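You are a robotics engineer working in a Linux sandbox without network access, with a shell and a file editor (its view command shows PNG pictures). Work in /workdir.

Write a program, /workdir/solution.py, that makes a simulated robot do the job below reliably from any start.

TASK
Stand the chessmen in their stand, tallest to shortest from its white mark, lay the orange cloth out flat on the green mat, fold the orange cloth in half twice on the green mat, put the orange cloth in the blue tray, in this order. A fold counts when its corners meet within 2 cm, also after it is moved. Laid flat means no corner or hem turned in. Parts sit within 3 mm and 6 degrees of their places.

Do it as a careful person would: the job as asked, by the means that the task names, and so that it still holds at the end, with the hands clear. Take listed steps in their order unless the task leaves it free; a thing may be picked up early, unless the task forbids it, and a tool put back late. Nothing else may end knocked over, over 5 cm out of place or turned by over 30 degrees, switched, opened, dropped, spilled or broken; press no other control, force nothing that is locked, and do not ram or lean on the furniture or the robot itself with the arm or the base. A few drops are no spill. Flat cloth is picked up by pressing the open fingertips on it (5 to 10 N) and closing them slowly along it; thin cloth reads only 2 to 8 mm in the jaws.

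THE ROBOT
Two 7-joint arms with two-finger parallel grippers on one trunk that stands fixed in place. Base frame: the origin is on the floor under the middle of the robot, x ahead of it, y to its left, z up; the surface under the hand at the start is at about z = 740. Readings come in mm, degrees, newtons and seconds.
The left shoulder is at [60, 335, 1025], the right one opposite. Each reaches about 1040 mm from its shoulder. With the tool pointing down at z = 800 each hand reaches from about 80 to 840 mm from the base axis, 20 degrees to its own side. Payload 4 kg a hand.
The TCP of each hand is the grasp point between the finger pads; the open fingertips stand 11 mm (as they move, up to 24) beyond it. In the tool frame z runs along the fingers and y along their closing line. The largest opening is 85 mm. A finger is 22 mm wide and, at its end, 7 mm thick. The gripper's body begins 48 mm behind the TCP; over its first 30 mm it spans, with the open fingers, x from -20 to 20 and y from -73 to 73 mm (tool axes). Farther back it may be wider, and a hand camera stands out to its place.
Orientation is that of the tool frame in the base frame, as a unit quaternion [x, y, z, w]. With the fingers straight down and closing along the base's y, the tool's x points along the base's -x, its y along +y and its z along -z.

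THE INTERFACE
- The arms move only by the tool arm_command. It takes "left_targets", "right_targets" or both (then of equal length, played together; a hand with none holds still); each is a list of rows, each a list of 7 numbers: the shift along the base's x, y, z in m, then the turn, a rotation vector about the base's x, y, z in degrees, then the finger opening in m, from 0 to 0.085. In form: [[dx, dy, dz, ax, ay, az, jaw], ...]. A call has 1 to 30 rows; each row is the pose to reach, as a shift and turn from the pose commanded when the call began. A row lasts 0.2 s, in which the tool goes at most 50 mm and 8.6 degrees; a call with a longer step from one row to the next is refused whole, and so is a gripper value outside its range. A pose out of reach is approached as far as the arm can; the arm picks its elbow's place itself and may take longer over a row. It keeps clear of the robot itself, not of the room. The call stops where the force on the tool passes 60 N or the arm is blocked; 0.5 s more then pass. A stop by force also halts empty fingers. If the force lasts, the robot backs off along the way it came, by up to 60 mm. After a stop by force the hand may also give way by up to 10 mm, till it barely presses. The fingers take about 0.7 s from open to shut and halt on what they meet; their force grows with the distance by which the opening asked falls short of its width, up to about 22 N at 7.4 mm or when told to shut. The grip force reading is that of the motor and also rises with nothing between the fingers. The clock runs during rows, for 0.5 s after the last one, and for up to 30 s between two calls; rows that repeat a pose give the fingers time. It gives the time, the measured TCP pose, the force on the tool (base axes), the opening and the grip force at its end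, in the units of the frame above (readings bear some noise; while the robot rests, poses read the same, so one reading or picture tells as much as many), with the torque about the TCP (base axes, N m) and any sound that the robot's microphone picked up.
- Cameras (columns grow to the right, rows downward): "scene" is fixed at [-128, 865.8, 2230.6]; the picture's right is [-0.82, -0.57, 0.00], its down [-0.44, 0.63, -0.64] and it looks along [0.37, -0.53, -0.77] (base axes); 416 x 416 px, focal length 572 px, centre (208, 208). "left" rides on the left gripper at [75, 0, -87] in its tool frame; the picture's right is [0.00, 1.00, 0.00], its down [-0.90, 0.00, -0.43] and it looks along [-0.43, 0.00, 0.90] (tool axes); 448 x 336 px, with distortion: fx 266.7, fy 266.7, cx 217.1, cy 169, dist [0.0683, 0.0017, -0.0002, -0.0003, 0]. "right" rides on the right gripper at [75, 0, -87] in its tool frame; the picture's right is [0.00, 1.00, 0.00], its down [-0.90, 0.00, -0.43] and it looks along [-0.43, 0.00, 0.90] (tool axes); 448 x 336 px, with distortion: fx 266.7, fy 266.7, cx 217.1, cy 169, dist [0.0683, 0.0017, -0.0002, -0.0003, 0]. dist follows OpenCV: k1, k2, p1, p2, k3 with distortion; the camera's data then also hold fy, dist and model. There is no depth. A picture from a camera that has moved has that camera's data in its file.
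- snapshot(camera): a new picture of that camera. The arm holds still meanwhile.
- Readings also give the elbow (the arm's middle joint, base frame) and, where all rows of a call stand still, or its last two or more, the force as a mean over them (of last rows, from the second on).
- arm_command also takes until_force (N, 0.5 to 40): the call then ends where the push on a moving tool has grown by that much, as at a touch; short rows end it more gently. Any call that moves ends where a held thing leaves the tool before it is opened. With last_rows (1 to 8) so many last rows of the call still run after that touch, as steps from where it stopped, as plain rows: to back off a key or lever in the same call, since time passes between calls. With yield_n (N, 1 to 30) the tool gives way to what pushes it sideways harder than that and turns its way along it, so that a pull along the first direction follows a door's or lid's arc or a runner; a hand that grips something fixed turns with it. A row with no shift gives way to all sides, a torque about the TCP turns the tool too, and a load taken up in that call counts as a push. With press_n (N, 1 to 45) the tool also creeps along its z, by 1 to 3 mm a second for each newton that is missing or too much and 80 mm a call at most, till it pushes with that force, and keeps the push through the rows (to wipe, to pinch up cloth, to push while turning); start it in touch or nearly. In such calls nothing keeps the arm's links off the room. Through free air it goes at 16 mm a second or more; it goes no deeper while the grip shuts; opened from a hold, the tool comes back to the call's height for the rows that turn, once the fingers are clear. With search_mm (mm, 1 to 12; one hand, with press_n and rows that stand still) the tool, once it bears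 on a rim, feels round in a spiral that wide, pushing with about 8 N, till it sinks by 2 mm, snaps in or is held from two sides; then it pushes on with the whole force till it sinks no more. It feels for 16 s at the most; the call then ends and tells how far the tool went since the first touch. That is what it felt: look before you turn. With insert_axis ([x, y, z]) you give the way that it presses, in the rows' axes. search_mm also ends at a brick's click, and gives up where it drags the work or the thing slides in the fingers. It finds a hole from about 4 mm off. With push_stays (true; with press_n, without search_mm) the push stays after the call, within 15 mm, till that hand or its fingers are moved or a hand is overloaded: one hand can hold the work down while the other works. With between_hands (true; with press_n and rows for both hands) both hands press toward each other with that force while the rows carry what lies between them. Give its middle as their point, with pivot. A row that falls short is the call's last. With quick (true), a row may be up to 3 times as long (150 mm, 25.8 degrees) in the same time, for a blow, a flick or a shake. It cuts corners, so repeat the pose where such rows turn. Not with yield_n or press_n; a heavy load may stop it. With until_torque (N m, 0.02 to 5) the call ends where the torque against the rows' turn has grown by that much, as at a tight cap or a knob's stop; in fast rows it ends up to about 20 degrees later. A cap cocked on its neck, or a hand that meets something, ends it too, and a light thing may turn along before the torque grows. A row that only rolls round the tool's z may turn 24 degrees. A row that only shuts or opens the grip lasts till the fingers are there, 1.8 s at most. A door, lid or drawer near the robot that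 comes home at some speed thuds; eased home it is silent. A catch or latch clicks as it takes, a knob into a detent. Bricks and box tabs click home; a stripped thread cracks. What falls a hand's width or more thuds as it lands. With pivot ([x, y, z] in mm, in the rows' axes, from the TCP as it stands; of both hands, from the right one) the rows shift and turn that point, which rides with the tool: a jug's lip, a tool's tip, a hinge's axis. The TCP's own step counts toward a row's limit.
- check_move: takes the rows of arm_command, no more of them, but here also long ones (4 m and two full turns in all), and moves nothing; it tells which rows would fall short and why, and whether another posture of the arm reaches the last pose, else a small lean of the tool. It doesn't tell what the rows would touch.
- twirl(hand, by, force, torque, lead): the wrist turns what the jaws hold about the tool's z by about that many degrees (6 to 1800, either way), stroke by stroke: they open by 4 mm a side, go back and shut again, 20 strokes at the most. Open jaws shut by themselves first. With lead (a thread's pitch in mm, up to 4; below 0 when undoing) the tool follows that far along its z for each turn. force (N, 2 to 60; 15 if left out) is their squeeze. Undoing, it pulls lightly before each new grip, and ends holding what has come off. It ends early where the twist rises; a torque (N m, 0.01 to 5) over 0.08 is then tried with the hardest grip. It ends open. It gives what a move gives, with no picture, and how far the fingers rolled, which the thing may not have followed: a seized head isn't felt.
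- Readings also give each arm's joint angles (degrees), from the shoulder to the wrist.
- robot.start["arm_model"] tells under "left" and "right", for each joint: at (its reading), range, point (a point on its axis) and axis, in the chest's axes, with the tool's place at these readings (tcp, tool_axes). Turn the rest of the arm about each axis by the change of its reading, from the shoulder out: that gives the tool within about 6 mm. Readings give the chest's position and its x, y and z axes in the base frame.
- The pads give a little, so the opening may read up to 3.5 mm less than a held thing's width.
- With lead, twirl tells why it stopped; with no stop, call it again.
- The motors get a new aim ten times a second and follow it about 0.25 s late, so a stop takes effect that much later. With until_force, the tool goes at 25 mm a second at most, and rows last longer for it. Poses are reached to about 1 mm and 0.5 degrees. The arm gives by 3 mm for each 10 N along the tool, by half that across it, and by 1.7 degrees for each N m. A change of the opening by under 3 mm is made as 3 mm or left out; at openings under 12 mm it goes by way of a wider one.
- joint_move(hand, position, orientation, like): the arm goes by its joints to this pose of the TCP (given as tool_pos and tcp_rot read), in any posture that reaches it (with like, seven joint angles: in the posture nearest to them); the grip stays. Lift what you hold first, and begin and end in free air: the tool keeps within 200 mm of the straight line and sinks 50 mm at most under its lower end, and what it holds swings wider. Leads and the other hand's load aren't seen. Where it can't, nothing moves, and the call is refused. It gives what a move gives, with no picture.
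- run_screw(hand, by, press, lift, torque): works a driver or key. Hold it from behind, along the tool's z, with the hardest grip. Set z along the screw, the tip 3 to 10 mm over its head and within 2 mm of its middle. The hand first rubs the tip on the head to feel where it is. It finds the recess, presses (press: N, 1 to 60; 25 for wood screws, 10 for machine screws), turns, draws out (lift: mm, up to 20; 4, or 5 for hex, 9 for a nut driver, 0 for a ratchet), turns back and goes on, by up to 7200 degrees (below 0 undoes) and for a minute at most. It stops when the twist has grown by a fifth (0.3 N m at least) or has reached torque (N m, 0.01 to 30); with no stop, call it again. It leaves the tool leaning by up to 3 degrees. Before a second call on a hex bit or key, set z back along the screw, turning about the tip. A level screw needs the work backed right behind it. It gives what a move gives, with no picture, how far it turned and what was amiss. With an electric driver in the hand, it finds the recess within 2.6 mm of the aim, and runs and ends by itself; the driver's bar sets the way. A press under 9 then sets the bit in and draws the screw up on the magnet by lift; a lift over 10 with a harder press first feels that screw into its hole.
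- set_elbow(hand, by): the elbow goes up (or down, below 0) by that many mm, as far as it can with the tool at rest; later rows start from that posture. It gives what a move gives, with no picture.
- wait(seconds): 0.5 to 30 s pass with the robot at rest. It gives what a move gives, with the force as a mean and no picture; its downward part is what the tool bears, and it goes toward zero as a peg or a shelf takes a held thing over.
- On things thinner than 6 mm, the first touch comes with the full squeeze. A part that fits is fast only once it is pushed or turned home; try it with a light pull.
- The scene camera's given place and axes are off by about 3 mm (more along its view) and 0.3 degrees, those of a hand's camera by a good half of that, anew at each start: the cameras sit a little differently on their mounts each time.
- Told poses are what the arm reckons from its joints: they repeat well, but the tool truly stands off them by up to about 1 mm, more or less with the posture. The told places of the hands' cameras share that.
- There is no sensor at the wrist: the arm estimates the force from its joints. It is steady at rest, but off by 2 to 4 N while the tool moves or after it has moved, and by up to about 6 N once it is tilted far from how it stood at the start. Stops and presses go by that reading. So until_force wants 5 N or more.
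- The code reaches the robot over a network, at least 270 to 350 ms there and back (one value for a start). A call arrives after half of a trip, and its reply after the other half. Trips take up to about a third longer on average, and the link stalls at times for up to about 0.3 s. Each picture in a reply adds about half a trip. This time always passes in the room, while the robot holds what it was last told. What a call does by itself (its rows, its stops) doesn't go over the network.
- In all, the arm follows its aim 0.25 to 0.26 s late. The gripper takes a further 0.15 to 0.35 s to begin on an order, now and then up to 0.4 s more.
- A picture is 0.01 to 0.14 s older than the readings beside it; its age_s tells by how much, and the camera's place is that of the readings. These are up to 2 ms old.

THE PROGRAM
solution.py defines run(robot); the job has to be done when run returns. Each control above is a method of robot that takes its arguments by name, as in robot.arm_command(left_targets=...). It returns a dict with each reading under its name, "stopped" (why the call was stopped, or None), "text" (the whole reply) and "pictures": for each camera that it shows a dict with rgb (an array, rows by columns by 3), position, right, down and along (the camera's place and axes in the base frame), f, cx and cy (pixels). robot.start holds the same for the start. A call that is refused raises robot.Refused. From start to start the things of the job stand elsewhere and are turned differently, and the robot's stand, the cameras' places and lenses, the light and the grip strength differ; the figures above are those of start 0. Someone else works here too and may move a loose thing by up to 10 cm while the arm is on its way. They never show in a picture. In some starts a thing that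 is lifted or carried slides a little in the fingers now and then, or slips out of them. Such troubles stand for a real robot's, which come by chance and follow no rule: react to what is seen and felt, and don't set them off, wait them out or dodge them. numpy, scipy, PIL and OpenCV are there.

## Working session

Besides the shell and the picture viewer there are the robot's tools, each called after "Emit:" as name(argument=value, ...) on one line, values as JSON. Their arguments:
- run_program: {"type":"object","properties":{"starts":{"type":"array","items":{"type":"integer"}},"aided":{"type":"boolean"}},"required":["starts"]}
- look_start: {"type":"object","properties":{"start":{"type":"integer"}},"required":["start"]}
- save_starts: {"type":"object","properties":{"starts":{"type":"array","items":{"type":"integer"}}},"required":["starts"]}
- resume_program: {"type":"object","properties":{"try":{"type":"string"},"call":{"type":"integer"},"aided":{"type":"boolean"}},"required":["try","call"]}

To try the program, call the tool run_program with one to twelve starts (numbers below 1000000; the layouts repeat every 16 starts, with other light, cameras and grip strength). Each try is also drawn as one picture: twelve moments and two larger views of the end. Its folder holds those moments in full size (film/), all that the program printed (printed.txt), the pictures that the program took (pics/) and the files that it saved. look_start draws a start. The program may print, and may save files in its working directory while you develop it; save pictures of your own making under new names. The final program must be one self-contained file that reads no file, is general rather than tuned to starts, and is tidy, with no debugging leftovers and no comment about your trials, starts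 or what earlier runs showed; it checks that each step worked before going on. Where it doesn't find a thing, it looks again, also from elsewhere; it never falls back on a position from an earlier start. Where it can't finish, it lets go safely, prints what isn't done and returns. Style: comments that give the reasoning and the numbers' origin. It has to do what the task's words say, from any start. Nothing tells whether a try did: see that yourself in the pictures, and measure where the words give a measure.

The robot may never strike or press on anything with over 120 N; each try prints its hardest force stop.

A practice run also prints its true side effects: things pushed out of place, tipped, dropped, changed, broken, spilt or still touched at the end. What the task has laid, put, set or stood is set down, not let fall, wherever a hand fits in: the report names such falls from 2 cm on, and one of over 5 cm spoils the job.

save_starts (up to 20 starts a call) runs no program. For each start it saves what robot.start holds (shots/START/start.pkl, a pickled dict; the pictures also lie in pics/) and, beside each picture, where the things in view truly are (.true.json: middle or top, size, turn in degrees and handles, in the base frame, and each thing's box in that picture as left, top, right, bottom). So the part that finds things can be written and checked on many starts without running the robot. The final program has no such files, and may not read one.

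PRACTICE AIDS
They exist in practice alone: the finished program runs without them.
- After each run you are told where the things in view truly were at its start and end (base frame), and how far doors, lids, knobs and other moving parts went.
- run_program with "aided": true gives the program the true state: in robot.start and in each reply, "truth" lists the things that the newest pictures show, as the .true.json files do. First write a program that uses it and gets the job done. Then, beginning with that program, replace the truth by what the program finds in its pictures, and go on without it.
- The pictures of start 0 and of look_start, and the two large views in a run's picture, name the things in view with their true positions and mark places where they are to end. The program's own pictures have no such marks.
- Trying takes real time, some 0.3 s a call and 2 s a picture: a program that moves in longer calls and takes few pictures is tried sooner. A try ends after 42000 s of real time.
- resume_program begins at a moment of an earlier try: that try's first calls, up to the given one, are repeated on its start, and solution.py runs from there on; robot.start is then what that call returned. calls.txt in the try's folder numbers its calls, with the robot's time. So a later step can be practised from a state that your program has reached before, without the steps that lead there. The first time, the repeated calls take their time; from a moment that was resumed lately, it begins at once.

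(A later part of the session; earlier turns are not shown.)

View /workdir/dev/m_scene.png

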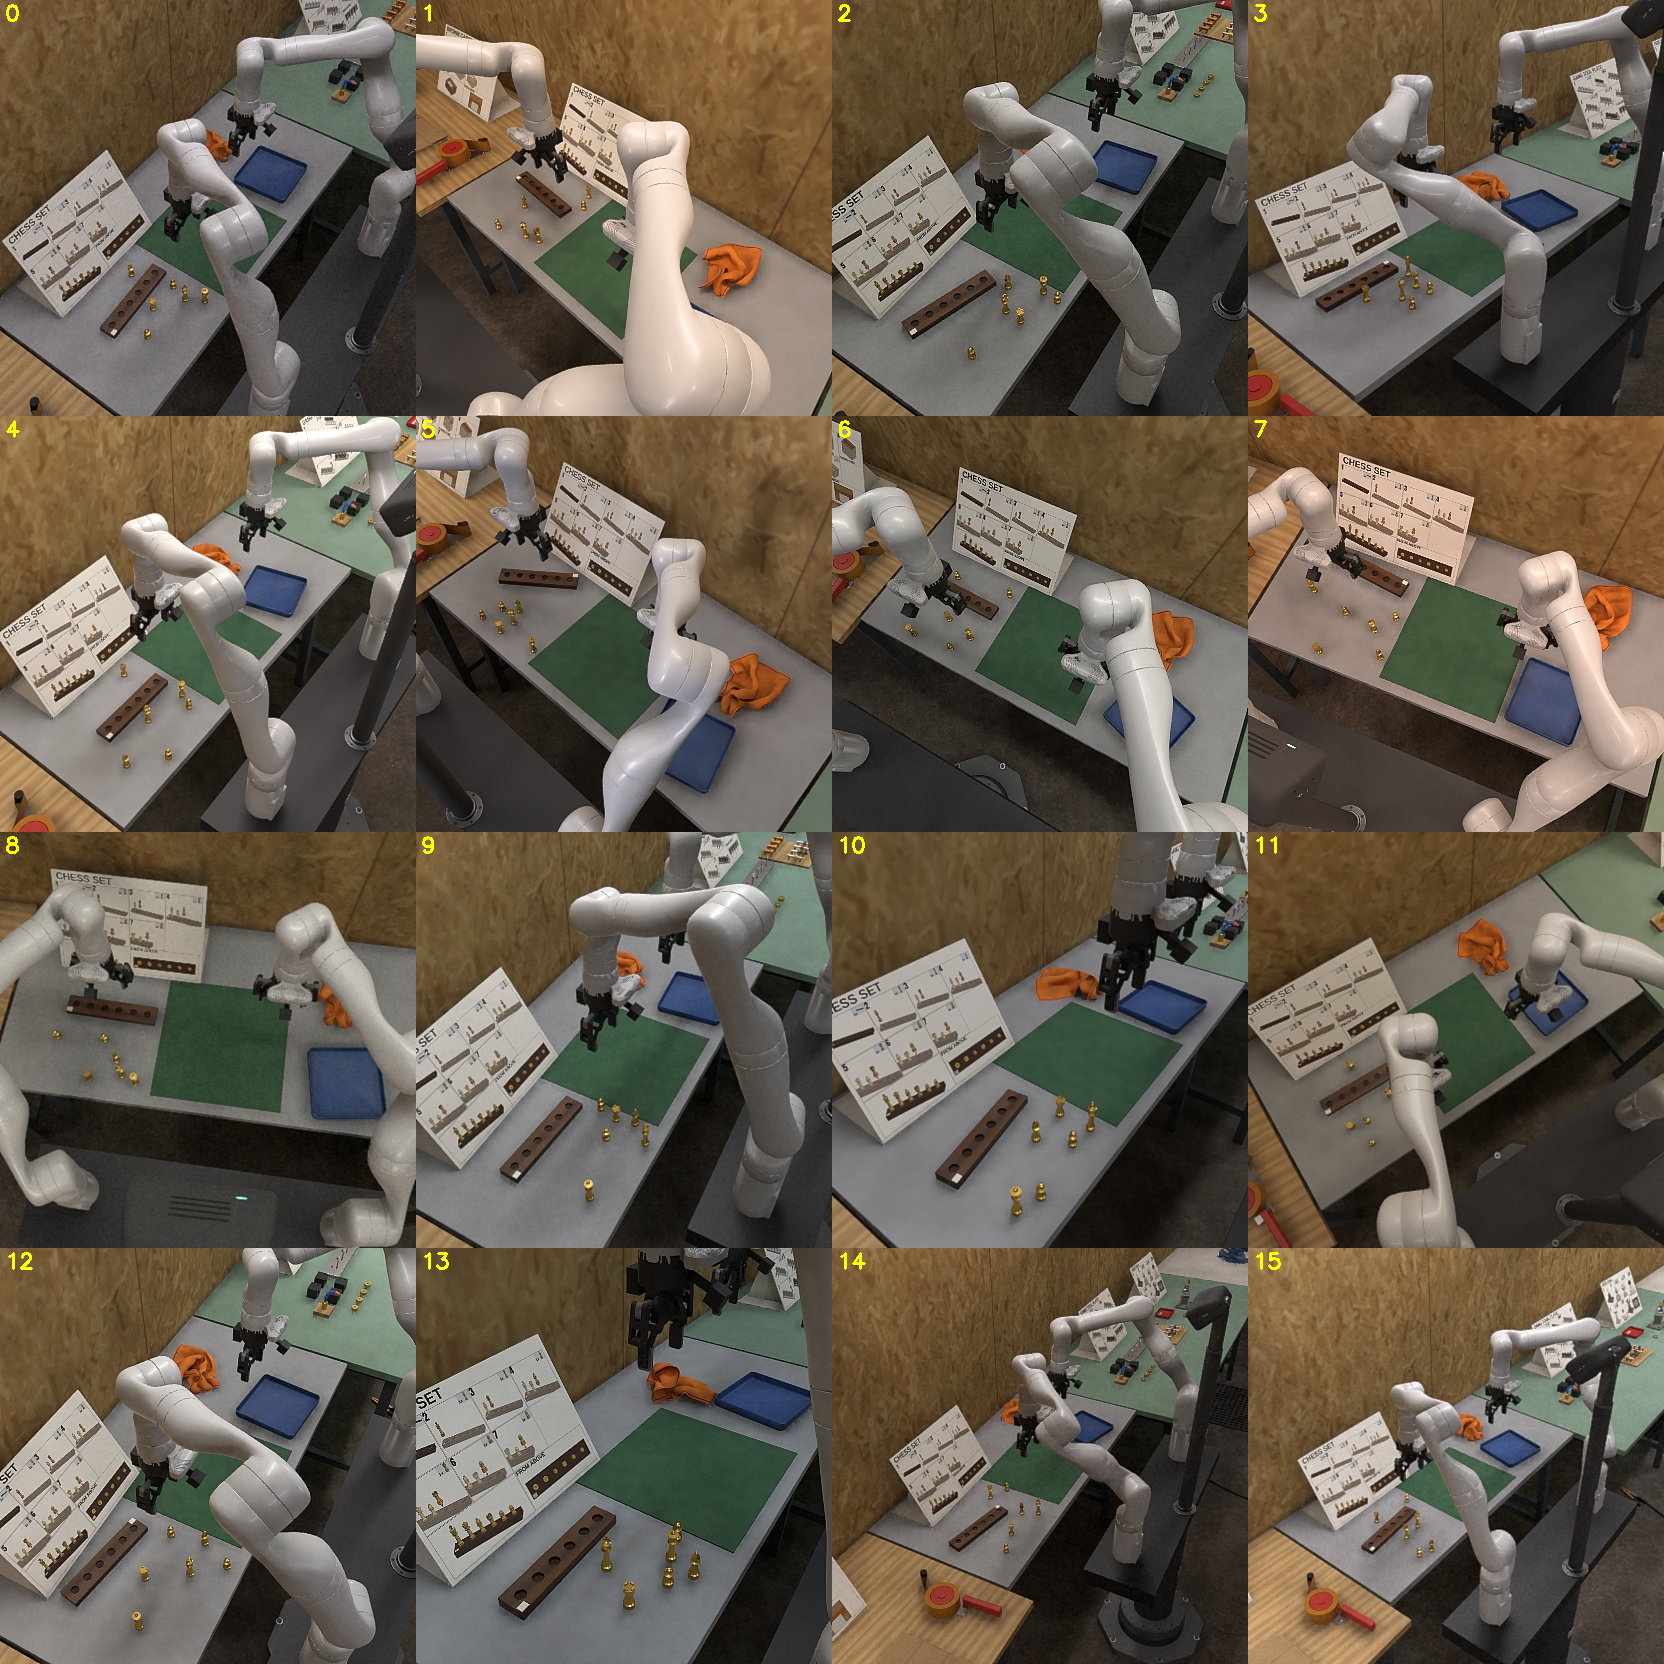

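View /workdir/dev/m_left.png

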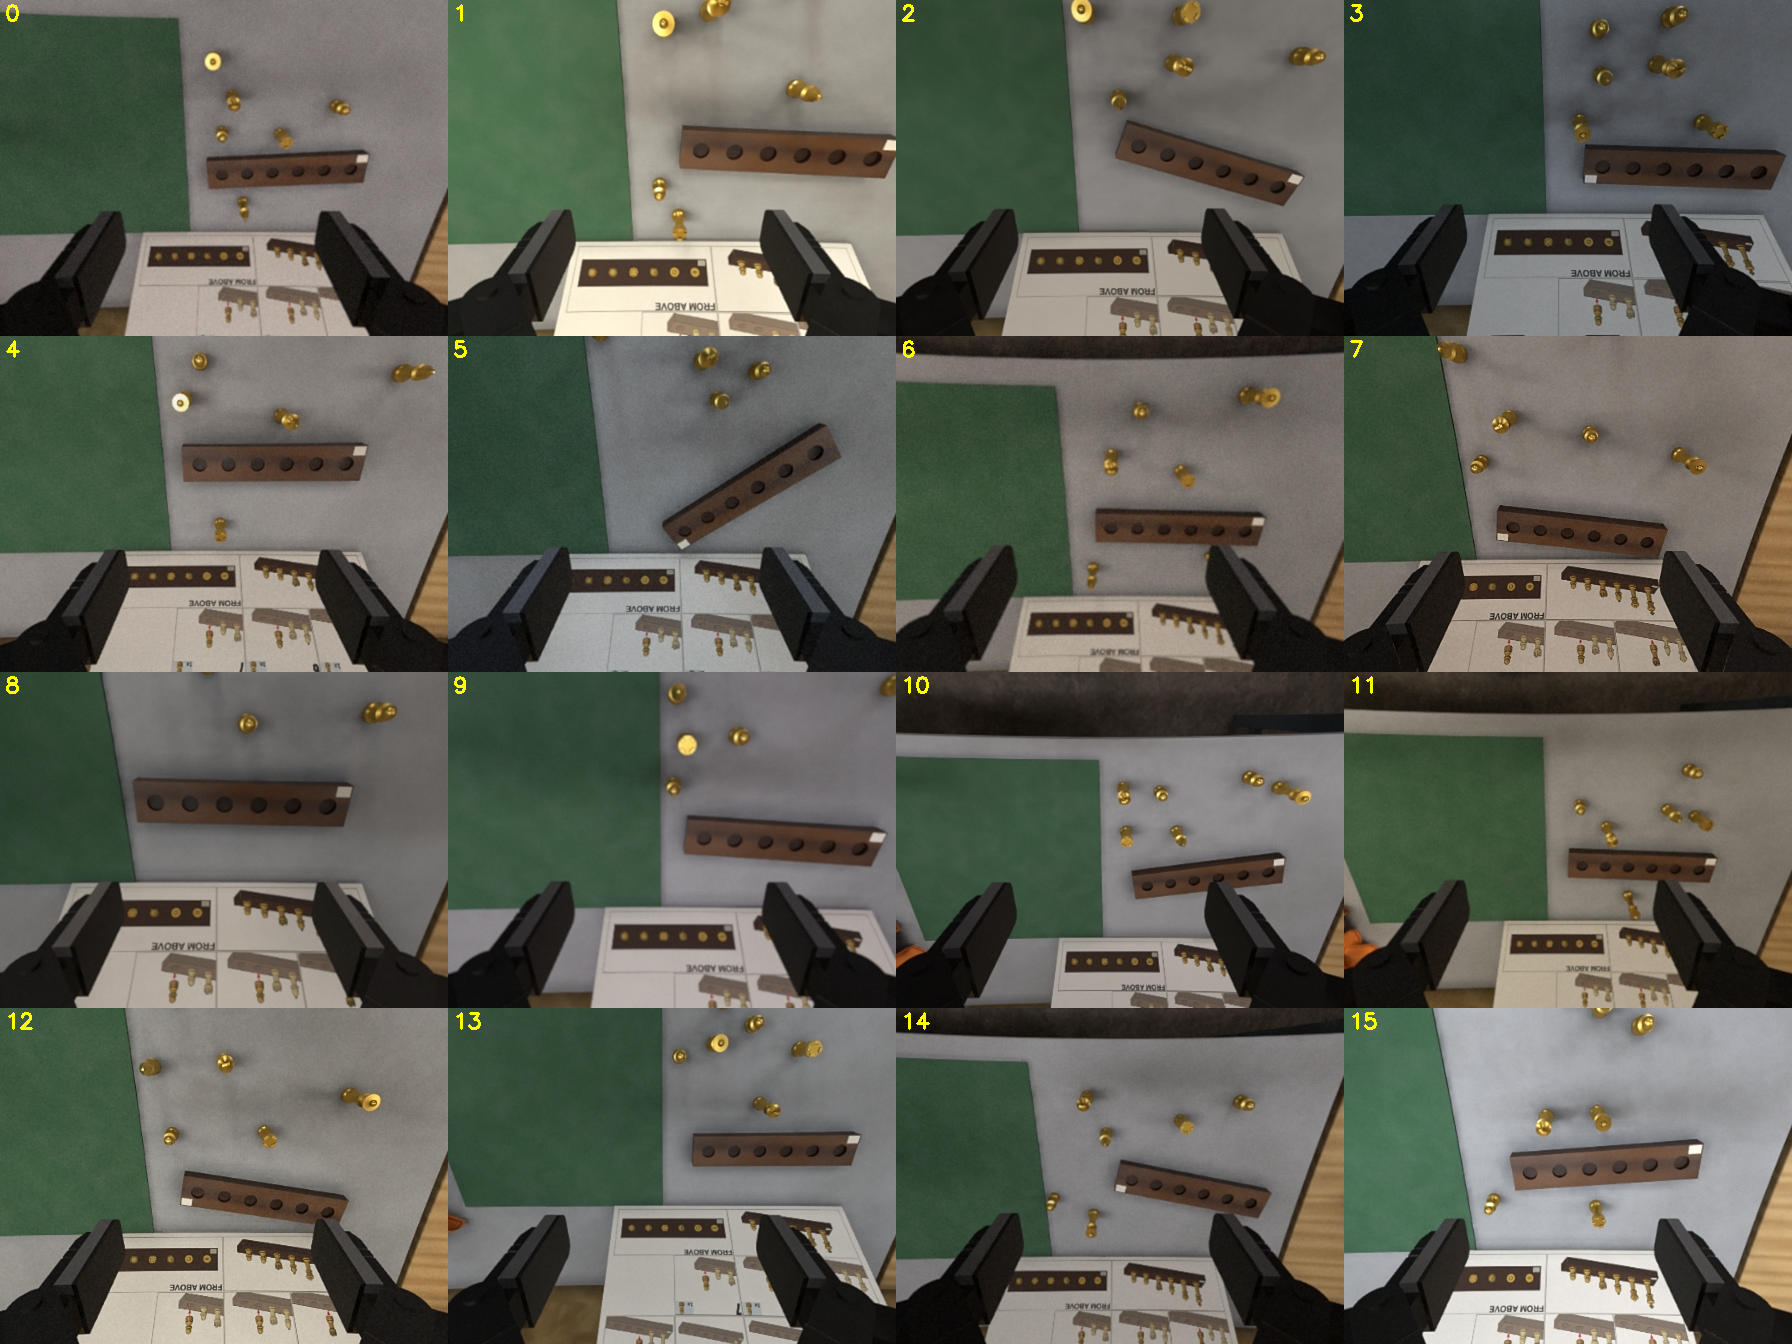

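View /workdir/dev/m_right.png

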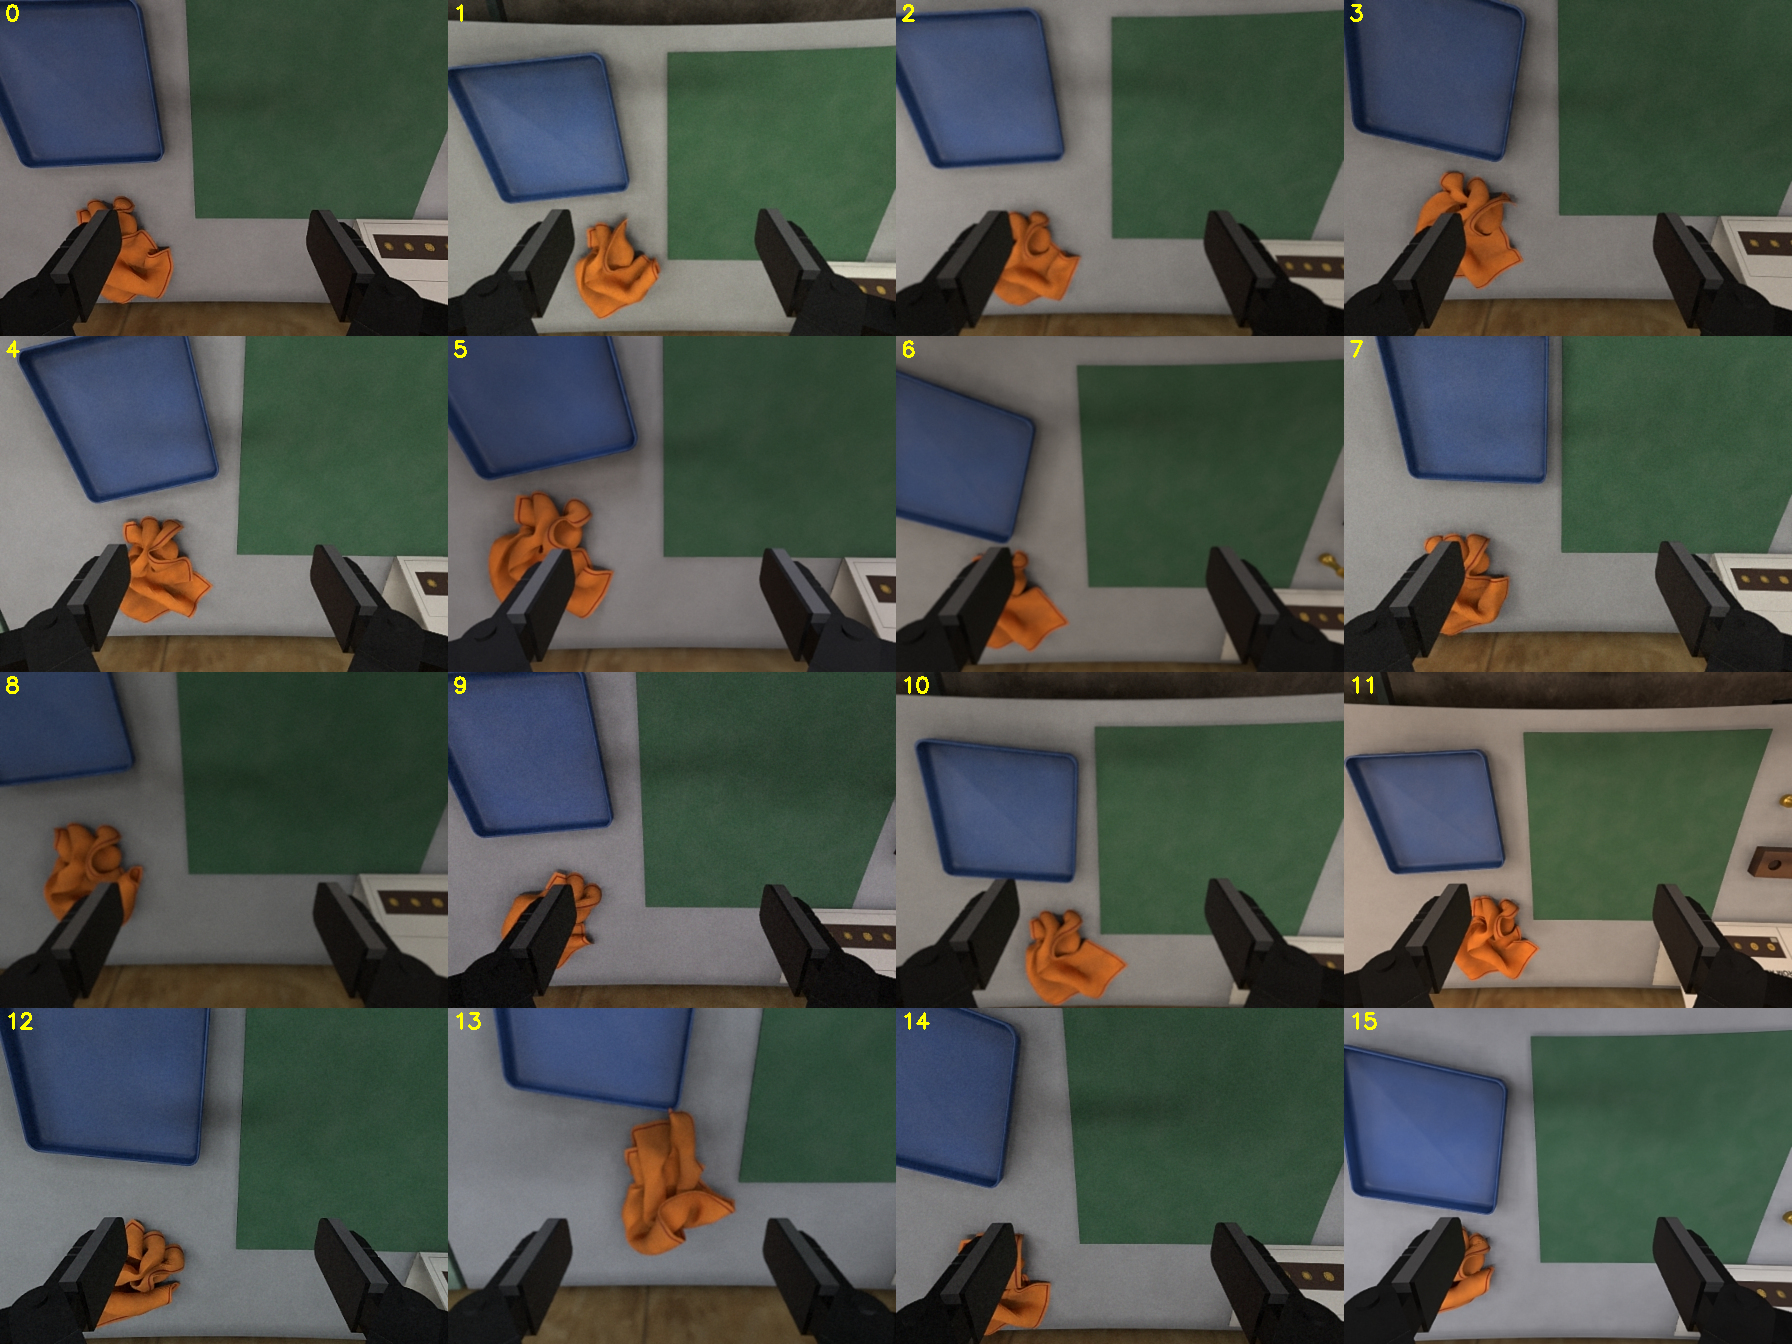

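```bash
cd /workdir && cat > dev/truth.py <<'E'
import json,pickle,sys
for i in range(16):
    s=pickle.load(open(f'shots/{i}/start.pkl','rb'))
    print('==',i,'L',s['left_tool_pos'],'R',s['right_tool_pos'],'chest',s['chest position'], 'scene',s['pictures']['scene']['position'])
    seen={}
    for c in ['scene','left','right']:
        for t in json.load(open(f'shots/{i}/pics/000_{c}.true.json'))['things']:
            k=(t['name'],tuple(t.get('centre',t.get('top'))))
            seen[k]=t
    men=[]
    for k,t in seen.items():
        if t['name']=='orange cloth':
            print('  cloth',[int(v) for v in t['centre']],'top',t['top_z'],'open',t['lies_open'])
        elif t['size'][0]<30: men.append(f"{t['name']} {[int(v) for v in t['centre'][:2]]} h{t['size'][2]:.0f} d{t['size'][0]:.0f} t{t['tilt']}")
        else: print('  ',t['name'],[int(v) for v in k[1]],[int(v) for v in t['size']],t['yaw'])
    print('  ','; '.join(men))
E
python3 dev/truth.py
```

```text
== 0 L [433.6, 153.1, 1074.2] R [494.9, -224.7, 1031.8] chest [-0.1, 0.1, 1024.8] scene [-128.   865.8 2230.6]
   walnut display stand [554, 265, 750] [260, 52, 20] -87.0
  cloth [748, -397, 759] top 802.0 open 0.31
   green mat [512, -80, 744] [356, 356] 90.0
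   blue tray [482, -406, 744] [188, 188] 93.0
   blue tray [482, -406, 752] [200, 200, 25] -87.0
   chessmen leaflet [786, 220, 873] [420, 193, 265] -90.0
   brass king [433, 175] h80 d20 t0; brass queen [381, 147] h69 d20 t0; brass bishop [622, 198] h60 d20 t0; brass rook [492, 254] h50 d20 t0; brass pawn [489, 160] h42 d20 t0; brass pawn [449, 334] h42 d20 t0
== 1 L [534.2, 101.4, 983.8] R [444.4, -312.8, 1036.3] chest [0.0, 0.1, 1024.9] scene [ 102.1 -558.4 1677.1]
   walnut display stand [588, 250, 750] [260, 52, 20] -93.0
  cloth [746, -413, 760] top 816.0 open 0.29
   green mat [562, -130, 744] [356, 356] 90.0
   blue tray [492, -479, 744] [188, 188] 97.0
   blue tray [492, -479, 752] [200, 200, 25] -83.0
   chessmen leaflet [836, 170, 873] [420, 193, 265] -90.0
   brass king [432, 146] h80 d20 t0; brass queen [446, 99] h69 d20 t0; brass bishop [511, 252] h60 d20 t0; brass rook [691, 120] h50 d20 t0; brass pawn [395, 243] h42 d20 t0; brass pawn [639, 93] h42 d20 t0
== 2 L [480.0, 255.3, 1011.1] R [431.4, -159.4, 1055.0] chest [-0.1, 0.0, 1024.6] scene [ -37.4  878.1 1857. ]
   walnut display stand [564, 392, 750] [260, 52, 20] -107.0
  cloth [726, -320, 758] top 806.0 open 0.32
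   green mat [512, 20, 744] [356, 356] 90.0
   blue tray [431, -339, 744] [188, 188] 94.0
   blue tray [431, -339, 752] [200, 200, 25] -86.0
   chessmen leaflet [786, 320, 873] [420, 193, 265] -90.0
   brass king [429, 331] h80 d20 t0; brass queen [379, 227] h69 d20 t0; brass bishop [470, 264] h60 d20 t0; brass rook [381, 334] h50 d20 t0; brass pawn [333, 231] h42 d20 t0; brass pawn [425, 479] h42 d20 t0
== 3 L [470.6, 271.9, 1003.9] R [447.4, -106.8, 1039.1] chest [0.0, -0.0, 1024.8] scene [-539.4 1219.5 1772.1]
   walnut display stand [556, 436, 750] [260, 52, 20] 88.0
  cloth [663, -273, 756] top 808.0 open 0.38
   green mat [462, 70, 744] [356, 356] 90.0
   blue tray [413, -266, 744] [188, 188] 76.0
   chessmen leaflet [736, 370, 873] [420, 193, 265] -90.0
   blue tray [413, -266, 752] [200, 200, 25] -104.0
   brass king [423, 389] h80 d20 t0; brass queen [491, 298] h69 d20 t0; brass bishop [433, 323] h60 d20 t0; brass rook [494, 459] h50 d20 t0; brass pawn [385, 316] h42 d20 t0; brass pawn [375, 395] h42 d20 t0
== 4 L [491.0, 233.2, 1048.8] R [486.5, -241.8, 1039.0] chest [0.2, -0.0, 1024.9] scene [-238.   977.  2146.7]
   walnut display stand [528, 311, 750] [260, 52, 20] -90.0
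  cloth [715, -356, 758] top 804.0 open 0.32
   green mat [512, -30, 744] [356, 356] 90.0
   blue tray [466, -359, 744] [188, 188] 103.0
   blue tray [466, -359, 752] [200, 200, 25] -77.0
   chessmen leaflet [786, 270, 873] [420, 193, 265] -90.0
   brass king [463, 319] h80 d20 t0; brass queen [442, 188] h69 d20 t0; brass bishop [415, 465] h60 d20 t0; brass rook [634, 236] h50 d20 t0; brass pawn [340, 376] h42 d20 t0; brass pawn [399, 210] h42 d20 t0
== 5 L [495.4, 295.8, 1032.3] R [519.9, -157.1, 993.3] chest [0.1, -0.2, 1024.8] scene [ -69.3 -540.  2039.6]
   walnut display stand [575, 412, 750] [260, 52, 20] 126.0
  cloth [680, -332, 759] top 804.0 open 0.33
   green mat [512, 20, 744] [356, 356] 90.0
   blue tray [443, -307, 744] [188, 188] 103.0
   blue tray [443, -307, 752] [200, 200, 25] -77.0
   chessmen leaflet [786, 320, 873] [420, 193, 265] -90.0
   brass king [404, 340] h80 d20 t0; brass queen [375, 219] h69 d20 t0; brass bishop [447, 363] h60 d20 t0; brass rook [355, 346] h50 d20 t0; brass pawn [415, 408] h42 d20 t0; brass pawn [352, 430] h42 d20 t0
== 6 L [495.1, 223.9, 1038.6] R [517.7, -166.2, 1038.0] chest [0.0, -0.0, 1024.8] scene [ 247.3 -179.1 1809.6]
   walnut display stand [638, 326, 750] [260, 52, 20] -91.0
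  cloth [808, -363, 758] top 810.0 open 0.34
   green mat [612, -30, 744] [356, 356] 90.0
   blue tray [559, -392, 744] [188, 188] 71.0
   blue tray [559, -392, 752] [200, 200, 25] -109.0
   chessmen leaflet [886, 270, 873] [420, 193, 265] -90.0
   brass king [523, 222] h80 d20 t0; brass queen [444, 397] h69 d20 t0; brass bishop [724, 190] h60 d20 t0; brass rook [546, 325] h50 d20 t0; brass pawn [461, 261] h42 d20 t0; brass pawn [699, 392] h42 d20 t0
== 7 L [485.1, 244.6, 1032.7] R [476.5, -262.3, 1057.3] chest [0.0, -0.0, 1024.7] scene [ -12.3 -284.  2205.5]
   walnut display stand [632, 274, 750] [260, 52, 20] 83.0
  cloth [754, -445, 756] top 792.0 open 0.35
   green mat [512, -80, 744] [356, 356] 90.0
   blue tray [448, -380, 744] [188, 188] 88.0
   blue tray [448, -380, 752] [200, 200, 25] -92.0
   chessmen leaflet [786, 220, 873] [420, 193, 265] -90.0
   brass king [460, 176] h80 d20 t0; brass queen [510, 408] h69 d20 t0; brass bishop [389, 122] h60 d20 t0; brass rook [338, 299] h50 d20 t0; brass pawn [520, 131] h42 d20 t0; brass pawn [480, 282] h42 d20 t0
== 8 L [538.9, 321.0, 988.6] R [531.9, -112.7, 1023.5] chest [-0.1, 0.1, 1024.8] scene [ -32.3  -13.8 2181.8]
   walnut display stand [565, 350, 750] [260, 52, 20] -91.0
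  cloth [697, -311, 758] top 801.0 open 0.28
   green mat [512, 20, 744] [356, 356] 90.0
   blue tray [438, -330, 744] [188, 188] 98.0
   chessmen leaflet [786, 320, 873] [420, 193, 265] -90.0
   blue tray [438, -330, 752] [200, 200, 25] -82.0
   brass king [379, 285] h80 d20 t0; brass queen [363, 244] h69 d20 t0; brass bishop [420, 310] h60 d20 t0; brass rook [359, 373] h50 d20 t0; brass pawn [475, 353] h42 d20 t0; brass pawn [467, 489] h42 d20 t0
== 9 L [478.6, 257.9, 1004.3] R [453.7, -72.9, 1038.5] chest [0.0, 0.1, 1024.9] scene [  39.2  983.6 1806.4]
   walnut display stand [566, 415, 750] [260, 52, 20] -94.0
  cloth [705, -274, 758] top 806.0 open 0.29
   green mat [512, 70, 744] [356, 356] 90.0
   blue tray [437, -260, 744] [188, 188] 95.0
   blue tray [437, -260, 752] [200, 200, 25] -85.0
   chessmen leaflet [786, 370, 873] [420, 193, 265] -90.0
   brass king [338, 311] h80 d20 t0; brass queen [385, 500] h69 d20 t0; brass bishop [388, 269] h60 d20 t0; brass rook [436, 280] h50 d20 t0; brass pawn [430, 342] h42 d20 t0; brass pawn [488, 267] h42 d20 t0
== 10 L [443.6, 120.6, 1078.6] R [489.8, -235.6, 1036.2] chest [0.1, -0.0, 1024.9] scene [ 178.9  699.4 1451. ]
   walnut display stand [637, 288, 750] [260, 52, 20] -81.0
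  cloth [835, -335, 758] top 812.0 open 0.35
   green mat [612, -80, 744] [356, 356] 90.0
   blue tray [556, -390, 744] [188, 188] 85.0
   blue tray [556, -390, 752] [200, 200, 25] -95.0
   brass king [475, 138] h80 d20 t0; brass queen [476, 380] h69 d20 t0; brass bishop [550, 230] h60 d20 t0; brass rook [550, 143] h50 d20 t0; brass pawn [481, 196] h42 d20 t0; brass pawn [460, 331] h42 d20 t0
== 11 L [424.0, 178.0, 1088.6] R [433.4, -153.0, 1084.6] chest [-0.0, 0.0, 1024.8] scene [ 135.6  269.6 2155.6]
   walnut display stand [603, 321, 750] [260, 52, 20] -92.0
  cloth [775, -300, 757] top 804.0 open 0.32
   green mat [562, -30, 744] [356, 356] 90.0
   blue tray [511, -360, 744] [188, 188] 94.0
   blue tray [511, -360, 752] [200, 200, 25] -86.0
   brass king [528, 257] h80 d20 t0; brass queen [675, 309] h69 d20 t0; brass bishop [497, 357] h60 d20 t0; brass rook [509, 404] h50 d20 t0; brass pawn [488, 209] h42 d20 t0; brass pawn [432, 379] h42 d20 t0
== 12 L [477.6, 259.2, 1037.7] R [489.0, -237.2, 982.3] chest [-0.2, -0.1, 1024.8] scene [ 104.5  785.5 1947.8]
   walnut display stand [620, 334, 750] [260, 52, 20] 80.0
  cloth [741, -383, 756] top 790.0 open 0.31
   green mat [512, -30, 744] [356, 356] 90.0
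   blue tray [436, -352, 744] [188, 188] 84.0
   blue tray [436, -352, 752] [200, 200, 25] -96.0
   chessmen leaflet [786, 270, 873] [420, 193, 265] -90.0
   brass king [417, 270] h80 d20 t0; brass queen [460, 439] h69 d20 t0; brass bishop [423, 177] h60 d20 t0; brass rook [510, 330] h50 d20 t0; brass pawn [344, 212] h42 d20 t0; brass pawn [513, 195] h42 d20 t0
== 13 L [447.9, 103.7, 1089.3] R [542.1, -364.7, 1004.5] chest [0.0, 0.0, 1024.9] scene [ 104.2  717.7 1414.4]
   walnut display stand [526, 282, 750] [260, 52, 20] -90.0
  cloth [657, -364, 759] top 811.0 open 0.26
   green mat [462, -80, 744] [356, 356] 90.0
   blue tray [425, -435, 744] [188, 188] 82.0
   blue tray [425, -435, 752] [200, 200, 25] -98.0
   chessmen leaflet [736, 220, 873] [420, 193, 265] -90.0
   brass king [452, 253] h80 d20 t0; brass queen [369, 173] h69 d20 t0; brass bishop [319, 184] h60 d20 t0; brass rook [377, 296] h50 d20 t0; brass pawn [384, 125] h42 d20 t0; brass pawn [346, 224] h42 d20 t0
== 14 L [436.4, 324.6, 1073.4] R [533.4, -105.6, 1003.6] chest [-0.1, 0.0, 1024.7] scene [-331.  1731.2 2199.2]
   walnut display stand [583, 457, 750] [260, 52, 20] 78.0
  cloth [818, -307, 757] top 790.0 open 0.32
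   green mat [562, 20, 744] [356, 356] 90.0
   blue tray [508, -329, 744] [188, 188] 73.0
   blue tray [508, -329, 752] [200, 200, 25] -107.0
   brass king [429, 284] h80 d20 t0; brass queen [639, 286] h69 d20 t0; brass bishop [485, 311] h60 d20 t0; brass rook [464, 428] h50 d20 t0; brass pawn [605, 216] h42 d20 t0; brass pawn [437, 513] h42 d20 t0
== 15 L [507.9, 194.7, 1014.5] R [469.6, -274.2, 1027.7] chest [-0.0, -0.1, 1024.7] scene [-569.6 1342.6 2228.7]
   walnut display stand [581, 255, 750] [260, 52, 20] -86.0
  cloth [749, -473, 758] top 800.0 open 0.28
   green mat [562, -130, 744] [356, 356] 90.0
   blue tray [511, -456, 744] [188, 188] 79.0
   blue tray [511, -456, 752] [200, 200, 25] -101.0
   chessmen leaflet [836, 170, 873] [420, 193, 265] -90.0
   brass king [513, 174] h80 d20 t0; brass queen [508, 242] h69 d20 t0; brass bishop [392, 238] h60 d20 t0; brass rook [653, 248] h50 d20 t0; brass pawn [641, 90] h42 d20 t0; brass pawn [410, 285] h42 d20 t0
```

```bash
cd /workdir && mkdir -p dev/parts && cat > dev/parts/base0.py <<'E'
import math, time, pickle
import numpy as np, cv2
from scipy.spatial.transform import Rotation as Rot

DOWN = np.diag([-1.0, 1.0, -1.0])
def rz(d): return Rot.from_euler('z', d, degrees=True).as_matrix()
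def ry(d): return Rot.from_euler('y', d, degrees=True).as_matrix()
def rx(d): return Rot.from_euler('x', d, degrees=True).as_matrix()
def down(yaw=0, pitch=0): return rz(yaw) @ ry(pitch) @ DOWN

class Bot:
    def __init__(s, robot):
        s.r = robot; s.last = robot.start
        s.jaw = {h: min(85, robot.start[h+'_width']) for h in ('left','right')}
    def pos(s,h): return np.array(s.last[h+'_tool_pos'],float)
    def rot(s,h): return Rot.from_quat(s.last[h+'_tcp_rot']).as_matrix()
    def take(s,rep):
        d=dict(s.last); d.update(rep); s.last=d; return rep
    def go(s, goals, step=45, turn=8, hold=0, **kw):
        n=1; info={}
        for h,(p,R,j) in goals.items():
            p0,R0=s.pos(h),s.rot(h)
            d=np.zeros(3) if p is None else np.array(p,float)-p0
            w=np.zeros(3) if R is None else Rot.from_matrix(R@R0.T).as_rotvec(degrees=True)
            if j is not None: s.jaw[h]=j
            info[h]=(d,w)
            n=max(n,math.ceil(np.linalg.norm(d)/step),math.ceil(np.linalg.norm(w)/turn))
        done=0
        while done<n:
            k=min(30-hold,n-done)
            rows={h+'_targets':[list(d*i/n/1000)+list(w*i/n)+[s.jaw[h]/1000] for i in list(range(1,k+1))+[k]*hold] for h,(d,w) in info.items()}
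            rep=s.take(s.r.arm_command(**rows,**kw)); done+=k
            if rep['stopped']: print('stopped',rep['stopped']); break
        return rep
    def move(s,h,p=None,R=None,j=None,**kw): return s.go({h:(p,R,j)},**kw)
    def snap(s,c): return s.take(s.r.snapshot(camera=c))['pictures'][c]
    def aim(s,h,target,dist,yaw=0,elev=90):
        # camera looks at target from dist, elev degrees above the level
        R=down(yaw, (elev-64.5))
        along=R@np.array([-0.43,0,0.903]); cam=np.array(target)-along*dist
        return cam-R@np.array([75,0,-87.]),R
def things(rep,name): return [t for t in rep.get('truth',{}).get('things',rep.get('truth',[])) if name in t['name']] if isinstance(rep.get('truth'),dict) else [t for t in rep.get('truth',[]) if name in t['name']]
E
cat dev/parts/base0.py > solution.py; cat >> solution.py <<'E'
def run(robot):
    b=Bot(robot)
    print(type(robot.start.get('truth')), dir(robot))
    st=things(robot.start,'stand')[0]; lf=things(robot.start,'leaflet')[0]; cl=things(robot.start,'cloth')[0]
    t0=time.time()
    p,R=b.aim('left',lf['centre'],330,0,35); rep=b.move('left',p,R); print(rep['text']); print(rep.keys(), rep['pictures'].keys()); print(time.time()-t0)
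    rep=b.take(robot.snapshot(camera='left')); print(rep['text']); print(rep.keys()); print(time.time()-t0)
    p,R=b.aim('left',st['centre'],260,0,90); rep=b.move('left',p,R); b.snap('left')
    p,R=b.aim('left',[440,200,770],230,0,55); rep=b.move('left',p,R); b.snap('left')
    p,R=b.aim('right',cl['centre'],260,0,90); rep=b.move('right',p,R); b.snap('right'); print(rep['text'])
    p,R=b.aim('right',cl['centre'],220,0,55); rep=b.move('right',p,R); b.snap('right')
    print(time.time()-t0)
E
```

```text
(no output)
```

Emit:
run_program(starts=[0], aided=true)

```text
start 0: the program ran to its end; ended at 15 s after 10 calls; force stops 0; side effects: none; picture: runs/002_start0/film.png
truly, at the start (base frame, mm): walnut display stand middle [554.0, 265.0, 750.0], turned -87.0 degrees; brass king middle [433.0, 175.0, 780.0], turned -81.0 degrees; brass queen middle [381.0, 147.0, 775.0], turned 129.0 degrees; brass bishop middle [622.0, 198.0, 770.0], turned -60.0 degrees; brass rook middle [492.0, 254.0, 765.0], turned 3.0 degrees; brass pawn middle [489.0, 160.0, 761.0], turned -56.0 degrees; brass pawn middle [449.0, 334.0, 761.0], turned 17.0 degrees; orange cloth middle [748.0, -397.0, 759.0], its own corners [[668.0, -360.0, 741.0], [669.0, -449.0, 754.0], [839.0, -386.0, 751.0], [753.0, -307.0, 746.0]], 31% lying open; green mat top [512.0, -80.0, 744.0], turned 90.0 degrees; blue tray top [482.0, -406.0, 744.0], turned 93.0 degrees; blue tray middle [482.0, -406.0, 752.0], turned -87.0 degrees; chessmen leaflet middle [786.0, 220.0, 873.0], turned -90.0 degrees
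truly, at the end (base frame, mm): walnut display stand middle [554.0, 265.0, 750.0], turned -87.0 degrees; brass king middle [433.0, 175.0, 780.0], turned -81.0 degrees; brass queen middle [381.0, 147.0, 775.0], turned 129.0 degrees; brass bishop middle [622.0, 198.0, 770.0], turned -60.0 degrees; brass rook middle [492.0, 254.0, 765.0], turned 3.0 degrees; brass pawn middle [489.0, 160.0, 761.0], turned -56.0 degrees; brass pawn middle [449.0, 334.0, 761.0], turned 17.0 degrees; orange cloth middle [748.0, -397.0, 759.0], its own corners [[668.0, -360.0, 741.0], [669.0, -449.0, 754.0], [839.0, -386.0, 751.0], [753.0, -307.0, 746.0]], 31% lying open; blue tray top [482.0, -406.0, 744.0], turned 93.0 degrees; blue tray middle [482.0, -406.0, 752.0], turned -87.0 degrees; chessmen leaflet middle [786.0, 220.0, 873.0], turned -90.0 degrees
_', '__le__', '__lt__', '__module__', '__ne__', '__new__', '__reduce__', '__reduce_ex__', '__repr__', '__setattr__', '__sizeof__', '__static_attributes__', '__str__', '__subclasshook__', '__weakref__', '_answer', '_n', 'start']
clock: 1.8
left_tool_pos: [623.9, 219.6, 1023.8]
left_tcp_rot: [0.0, 0.968, -0.001, 0.253]
left_wrist_force: [0.6, -0.2, -1.5]
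left_wrist_torque: [-0.25, -0.04, -0.14]
left_width: 85.2
left_finger_force: 0.0
left_joint angles: [-5.3, 22.0, -28.1, 93.9, 29.4, 41.4, 143.6]
left_elbow: [213.9, 350.9, 1416.0]
right_tool_pos: [494.9, -224.7, 1031.9]
right_tcp_rot: [0.0, 1.0, 0.0, 0.0]
right_wrist_force: [1.0, 0.2, 0.0]
right_wrist_torque: [-0.06, 0.18, -0.01]
right_width: 85.2
right_finger_force: 0.2
right_joint angles: [-20.1, 28.8, -53.9, 83.4, 23.3, 79.5, 145.4]
right_elbow: [244.2, -406.0, 1395.9]
left joints allow a turn about the tool's z of: [60.0, -360.0]
chest position: [-0.1, 0.1, 1024.8]
chest axes: [[1.0, 0.0, 0.0], [0.0, 1.0, 0.0], [0.0, 0.0, 1.0]]
dict_keys(['stopped', 'text', 'clock', 'left_tool_pos', 'left_tcp_rot', 'left_wrist_force', 'left_wrist_torque', 'left_width', 'left_finger_force', 'left_joint angles', 'left_elbow', 'right_tool_pos', 'right_tcp_rot', 'right_wrist_force', 'right_wrist_torque', 'right_width', 'right_finger_force', 'right_joint angles', 'right_elbow', "left joints allow a turn about the tool's z of", 'chest position', 'chest axes', 'truth', 'pictures']) dict_keys([])
1.1814427375793457
taken
dict_keys(['stopped', 'text', 'taken', 'truth', 'pictures'])
2.1342718601226807
clock: 11.3
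left_tool_pos: [397.5, 199.6, 884.5]
left_tcp_rot: [-0.001, 0.997, -0.002, 0.083]
left_wrist_force: [0.7, -0.1, -1.5]
left_wrist_torque: [-0.24, 0.27, 0.0]
left_width: 85.2
left_finger_force: 0.1
left_joint angles: [-8.5, 20.6, -41.1, 123.4, 31.3, 36.3, 125.5]
left_elbow: [201.9, 357.9, 1420.0]
right_tool_pos: [670.6, -332.2, 953.5]
right_tcp_rot: [-0.001, 0.991, 0.001, -0.135]
right_wrist_force: [0.3, 0.0, 0.5]
right_wrist_torque: [-0.13, 0.13, 0.07]
right_width: 85.2
right_finger_force: 0.0
right_joint angles: [-3.9, 68.2, -39.9, 13.2, 35.9, 117.0, 174.9]
right_elbow: [447.9, -363.1, 1185.0]
right hand out of reach, approached as far as the arm can: row 6 (row 6: joint 6, 7 at its end (1 is at the shoulder); short by 45.0 mm and 3.0 degrees)
right joints allow a turn about the tool's z of: [350.0, 0.0]
chest position: [-0.1, 0.1, 1024.8]
chest axes: [[1.0, 0.0, 0.0], [0.0, 1.0, 0.0], [0.0, 0.0, 1.0]]
11.993844509124756
```

```bash
cd /workdir && ls -R runs/002_start0 | head -60; cat runs/002_start0/calls.txt; head -c 1500 runs/002_start0/printed.txt; cat > dev/tile.py <<'E'
import sys,cv2,numpy as np,os
# tile.py out cols scale files...
out,cols,sc=sys.argv[1],int(sys.argv[2]),float(sys.argv[3])
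ims=[]
for f in sys.argv[4:]:
    im=cv2.imread(f); im=cv2.resize(im,None,fx=sc,fy=sc,interpolation=cv2.INTER_CUBIC if sc>1 else cv2.INTER_AREA)
    cv2.putText(im,os.path.basename(f)[:-4],(4,16),0,0.5,(0,255,255),1); ims.append(im)
H=max(i.shape[0] for i in ims); W=max(i.shape[1] for i in ims)
rows=(len(ims)+cols-1)//cols
o=np.zeros((rows*H,cols*W,3),np.uint8)
for k,i in enumerate(ims): o[k//cols*H:k//cols*H+i.shape[0],k%cols*W:k%cols*W+i.shape[1]]=i
cv2.imwrite(out,o)
E
python3 dev/tile.py dev/v.png 2 2 runs/002_start0/pics/00[1-9]*.png runs/002_start0/pics/01*.png
```

```text
runs/002_start0:
calls.txt
film
film.png
pics
printed.txt
solution.py

runs/002_start0/film:
00_0s.png
01_0s.png
02_5s.png
03_5s.png
04_5s.png
05_5s.png
06_11s.png
07_11s.png
08_11s.png
09_11s.png
10_15s.png
11_15s.png

runs/002_start0/pics:
000_left.json
000_left.png
000_right.json
000_right.png
000_scene.json
000_scene.png
002_left.json
002_left.png
004_left.json
004_left.png
007_left.json
007_left.png
010_right.json
010_right.png
012_right.json
012_right.png
1 1.8 s arm_command
2 2.2 s snapshot
3 4.7 s arm_command
4 5.1 s snapshot
5 8.3 s arm_command
6 8.6 s snapshot
7 11.3 s arm_command
8 11.7 s snapshot
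9 13.9 s arm_command
10 14.2 s snapshot
<class 'list'> ['Refused', '__class__', '__copy__', '__deepcopy__', '__delattr__', '__dict__', '__dir__', '__doc__', '__eq__', '__firstlineno__', '__format__', '__ge__', '__getattr__', '__getattribute__', '__getstate__', '__gt__', '__hash__', '__init__', '__init_subclass__', '__le__', '__lt__', '__module__', '__ne__', '__new__', '__reduce__', '__reduce_ex__', '__repr__', '__setattr__', '__sizeof__', '__static_attributes__', '__str__', '__subclasshook__', '__weakref__', '_answer', '_n', 'start']
clock: 1.8
left_tool_pos: [623.9, 219.6, 1023.8]
left_tcp_rot: [0.0, 0.968, -0.001, 0.253]
left_wrist_force: [0.6, -0.2, -1.5]
left_wrist_torque: [-0.25, -0.04, -0.14]
left_width: 85.2
left_finger_force: 0.0
left_joint angles: [-5.3, 22.0, -28.1, 93.9, 29.4, 41.4, 143.6]
left_elbow: [213.9, 350.9, 1416.0]
right_tool_pos: [494.9, -224.7, 1031.9]
right_tcp_rot: [0.0, 1.0, 0.0, 0.0]
right_wrist_force: [1.0, 0.2, 0.0]
right_wrist_torque: [-0.06, 0.18, -0.01]
right_width: 85.2
right_finger_force: 0.2
right_joint angles: [-20.1, 28.8, -53.9, 83.4, 23.3, 79.5, 145.4]
right_elbow: [244.2, -406.0, 1395.9]
left joints allow a turn about the tool's z of: [60.0, -360.0]
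chest position: [-0.1, 0.1, 1024.8]
chest axes: [[1.0, 0.0, 0.0], [0.0, 1.0, 0.0], [0.0, 0.0, 1.0]]
dict_keys(['stopped', 'text', 'clock', 'left_tool_pos', 'left_tcp_rot', 'left_wrist_force', 'left_wrist_torque', 'left_width', 'left_finger_force', 'left_joint angles', 'left_elbow', 'right_tool_pos', 'right_tcp_rot', 'right_wrist_fo
```

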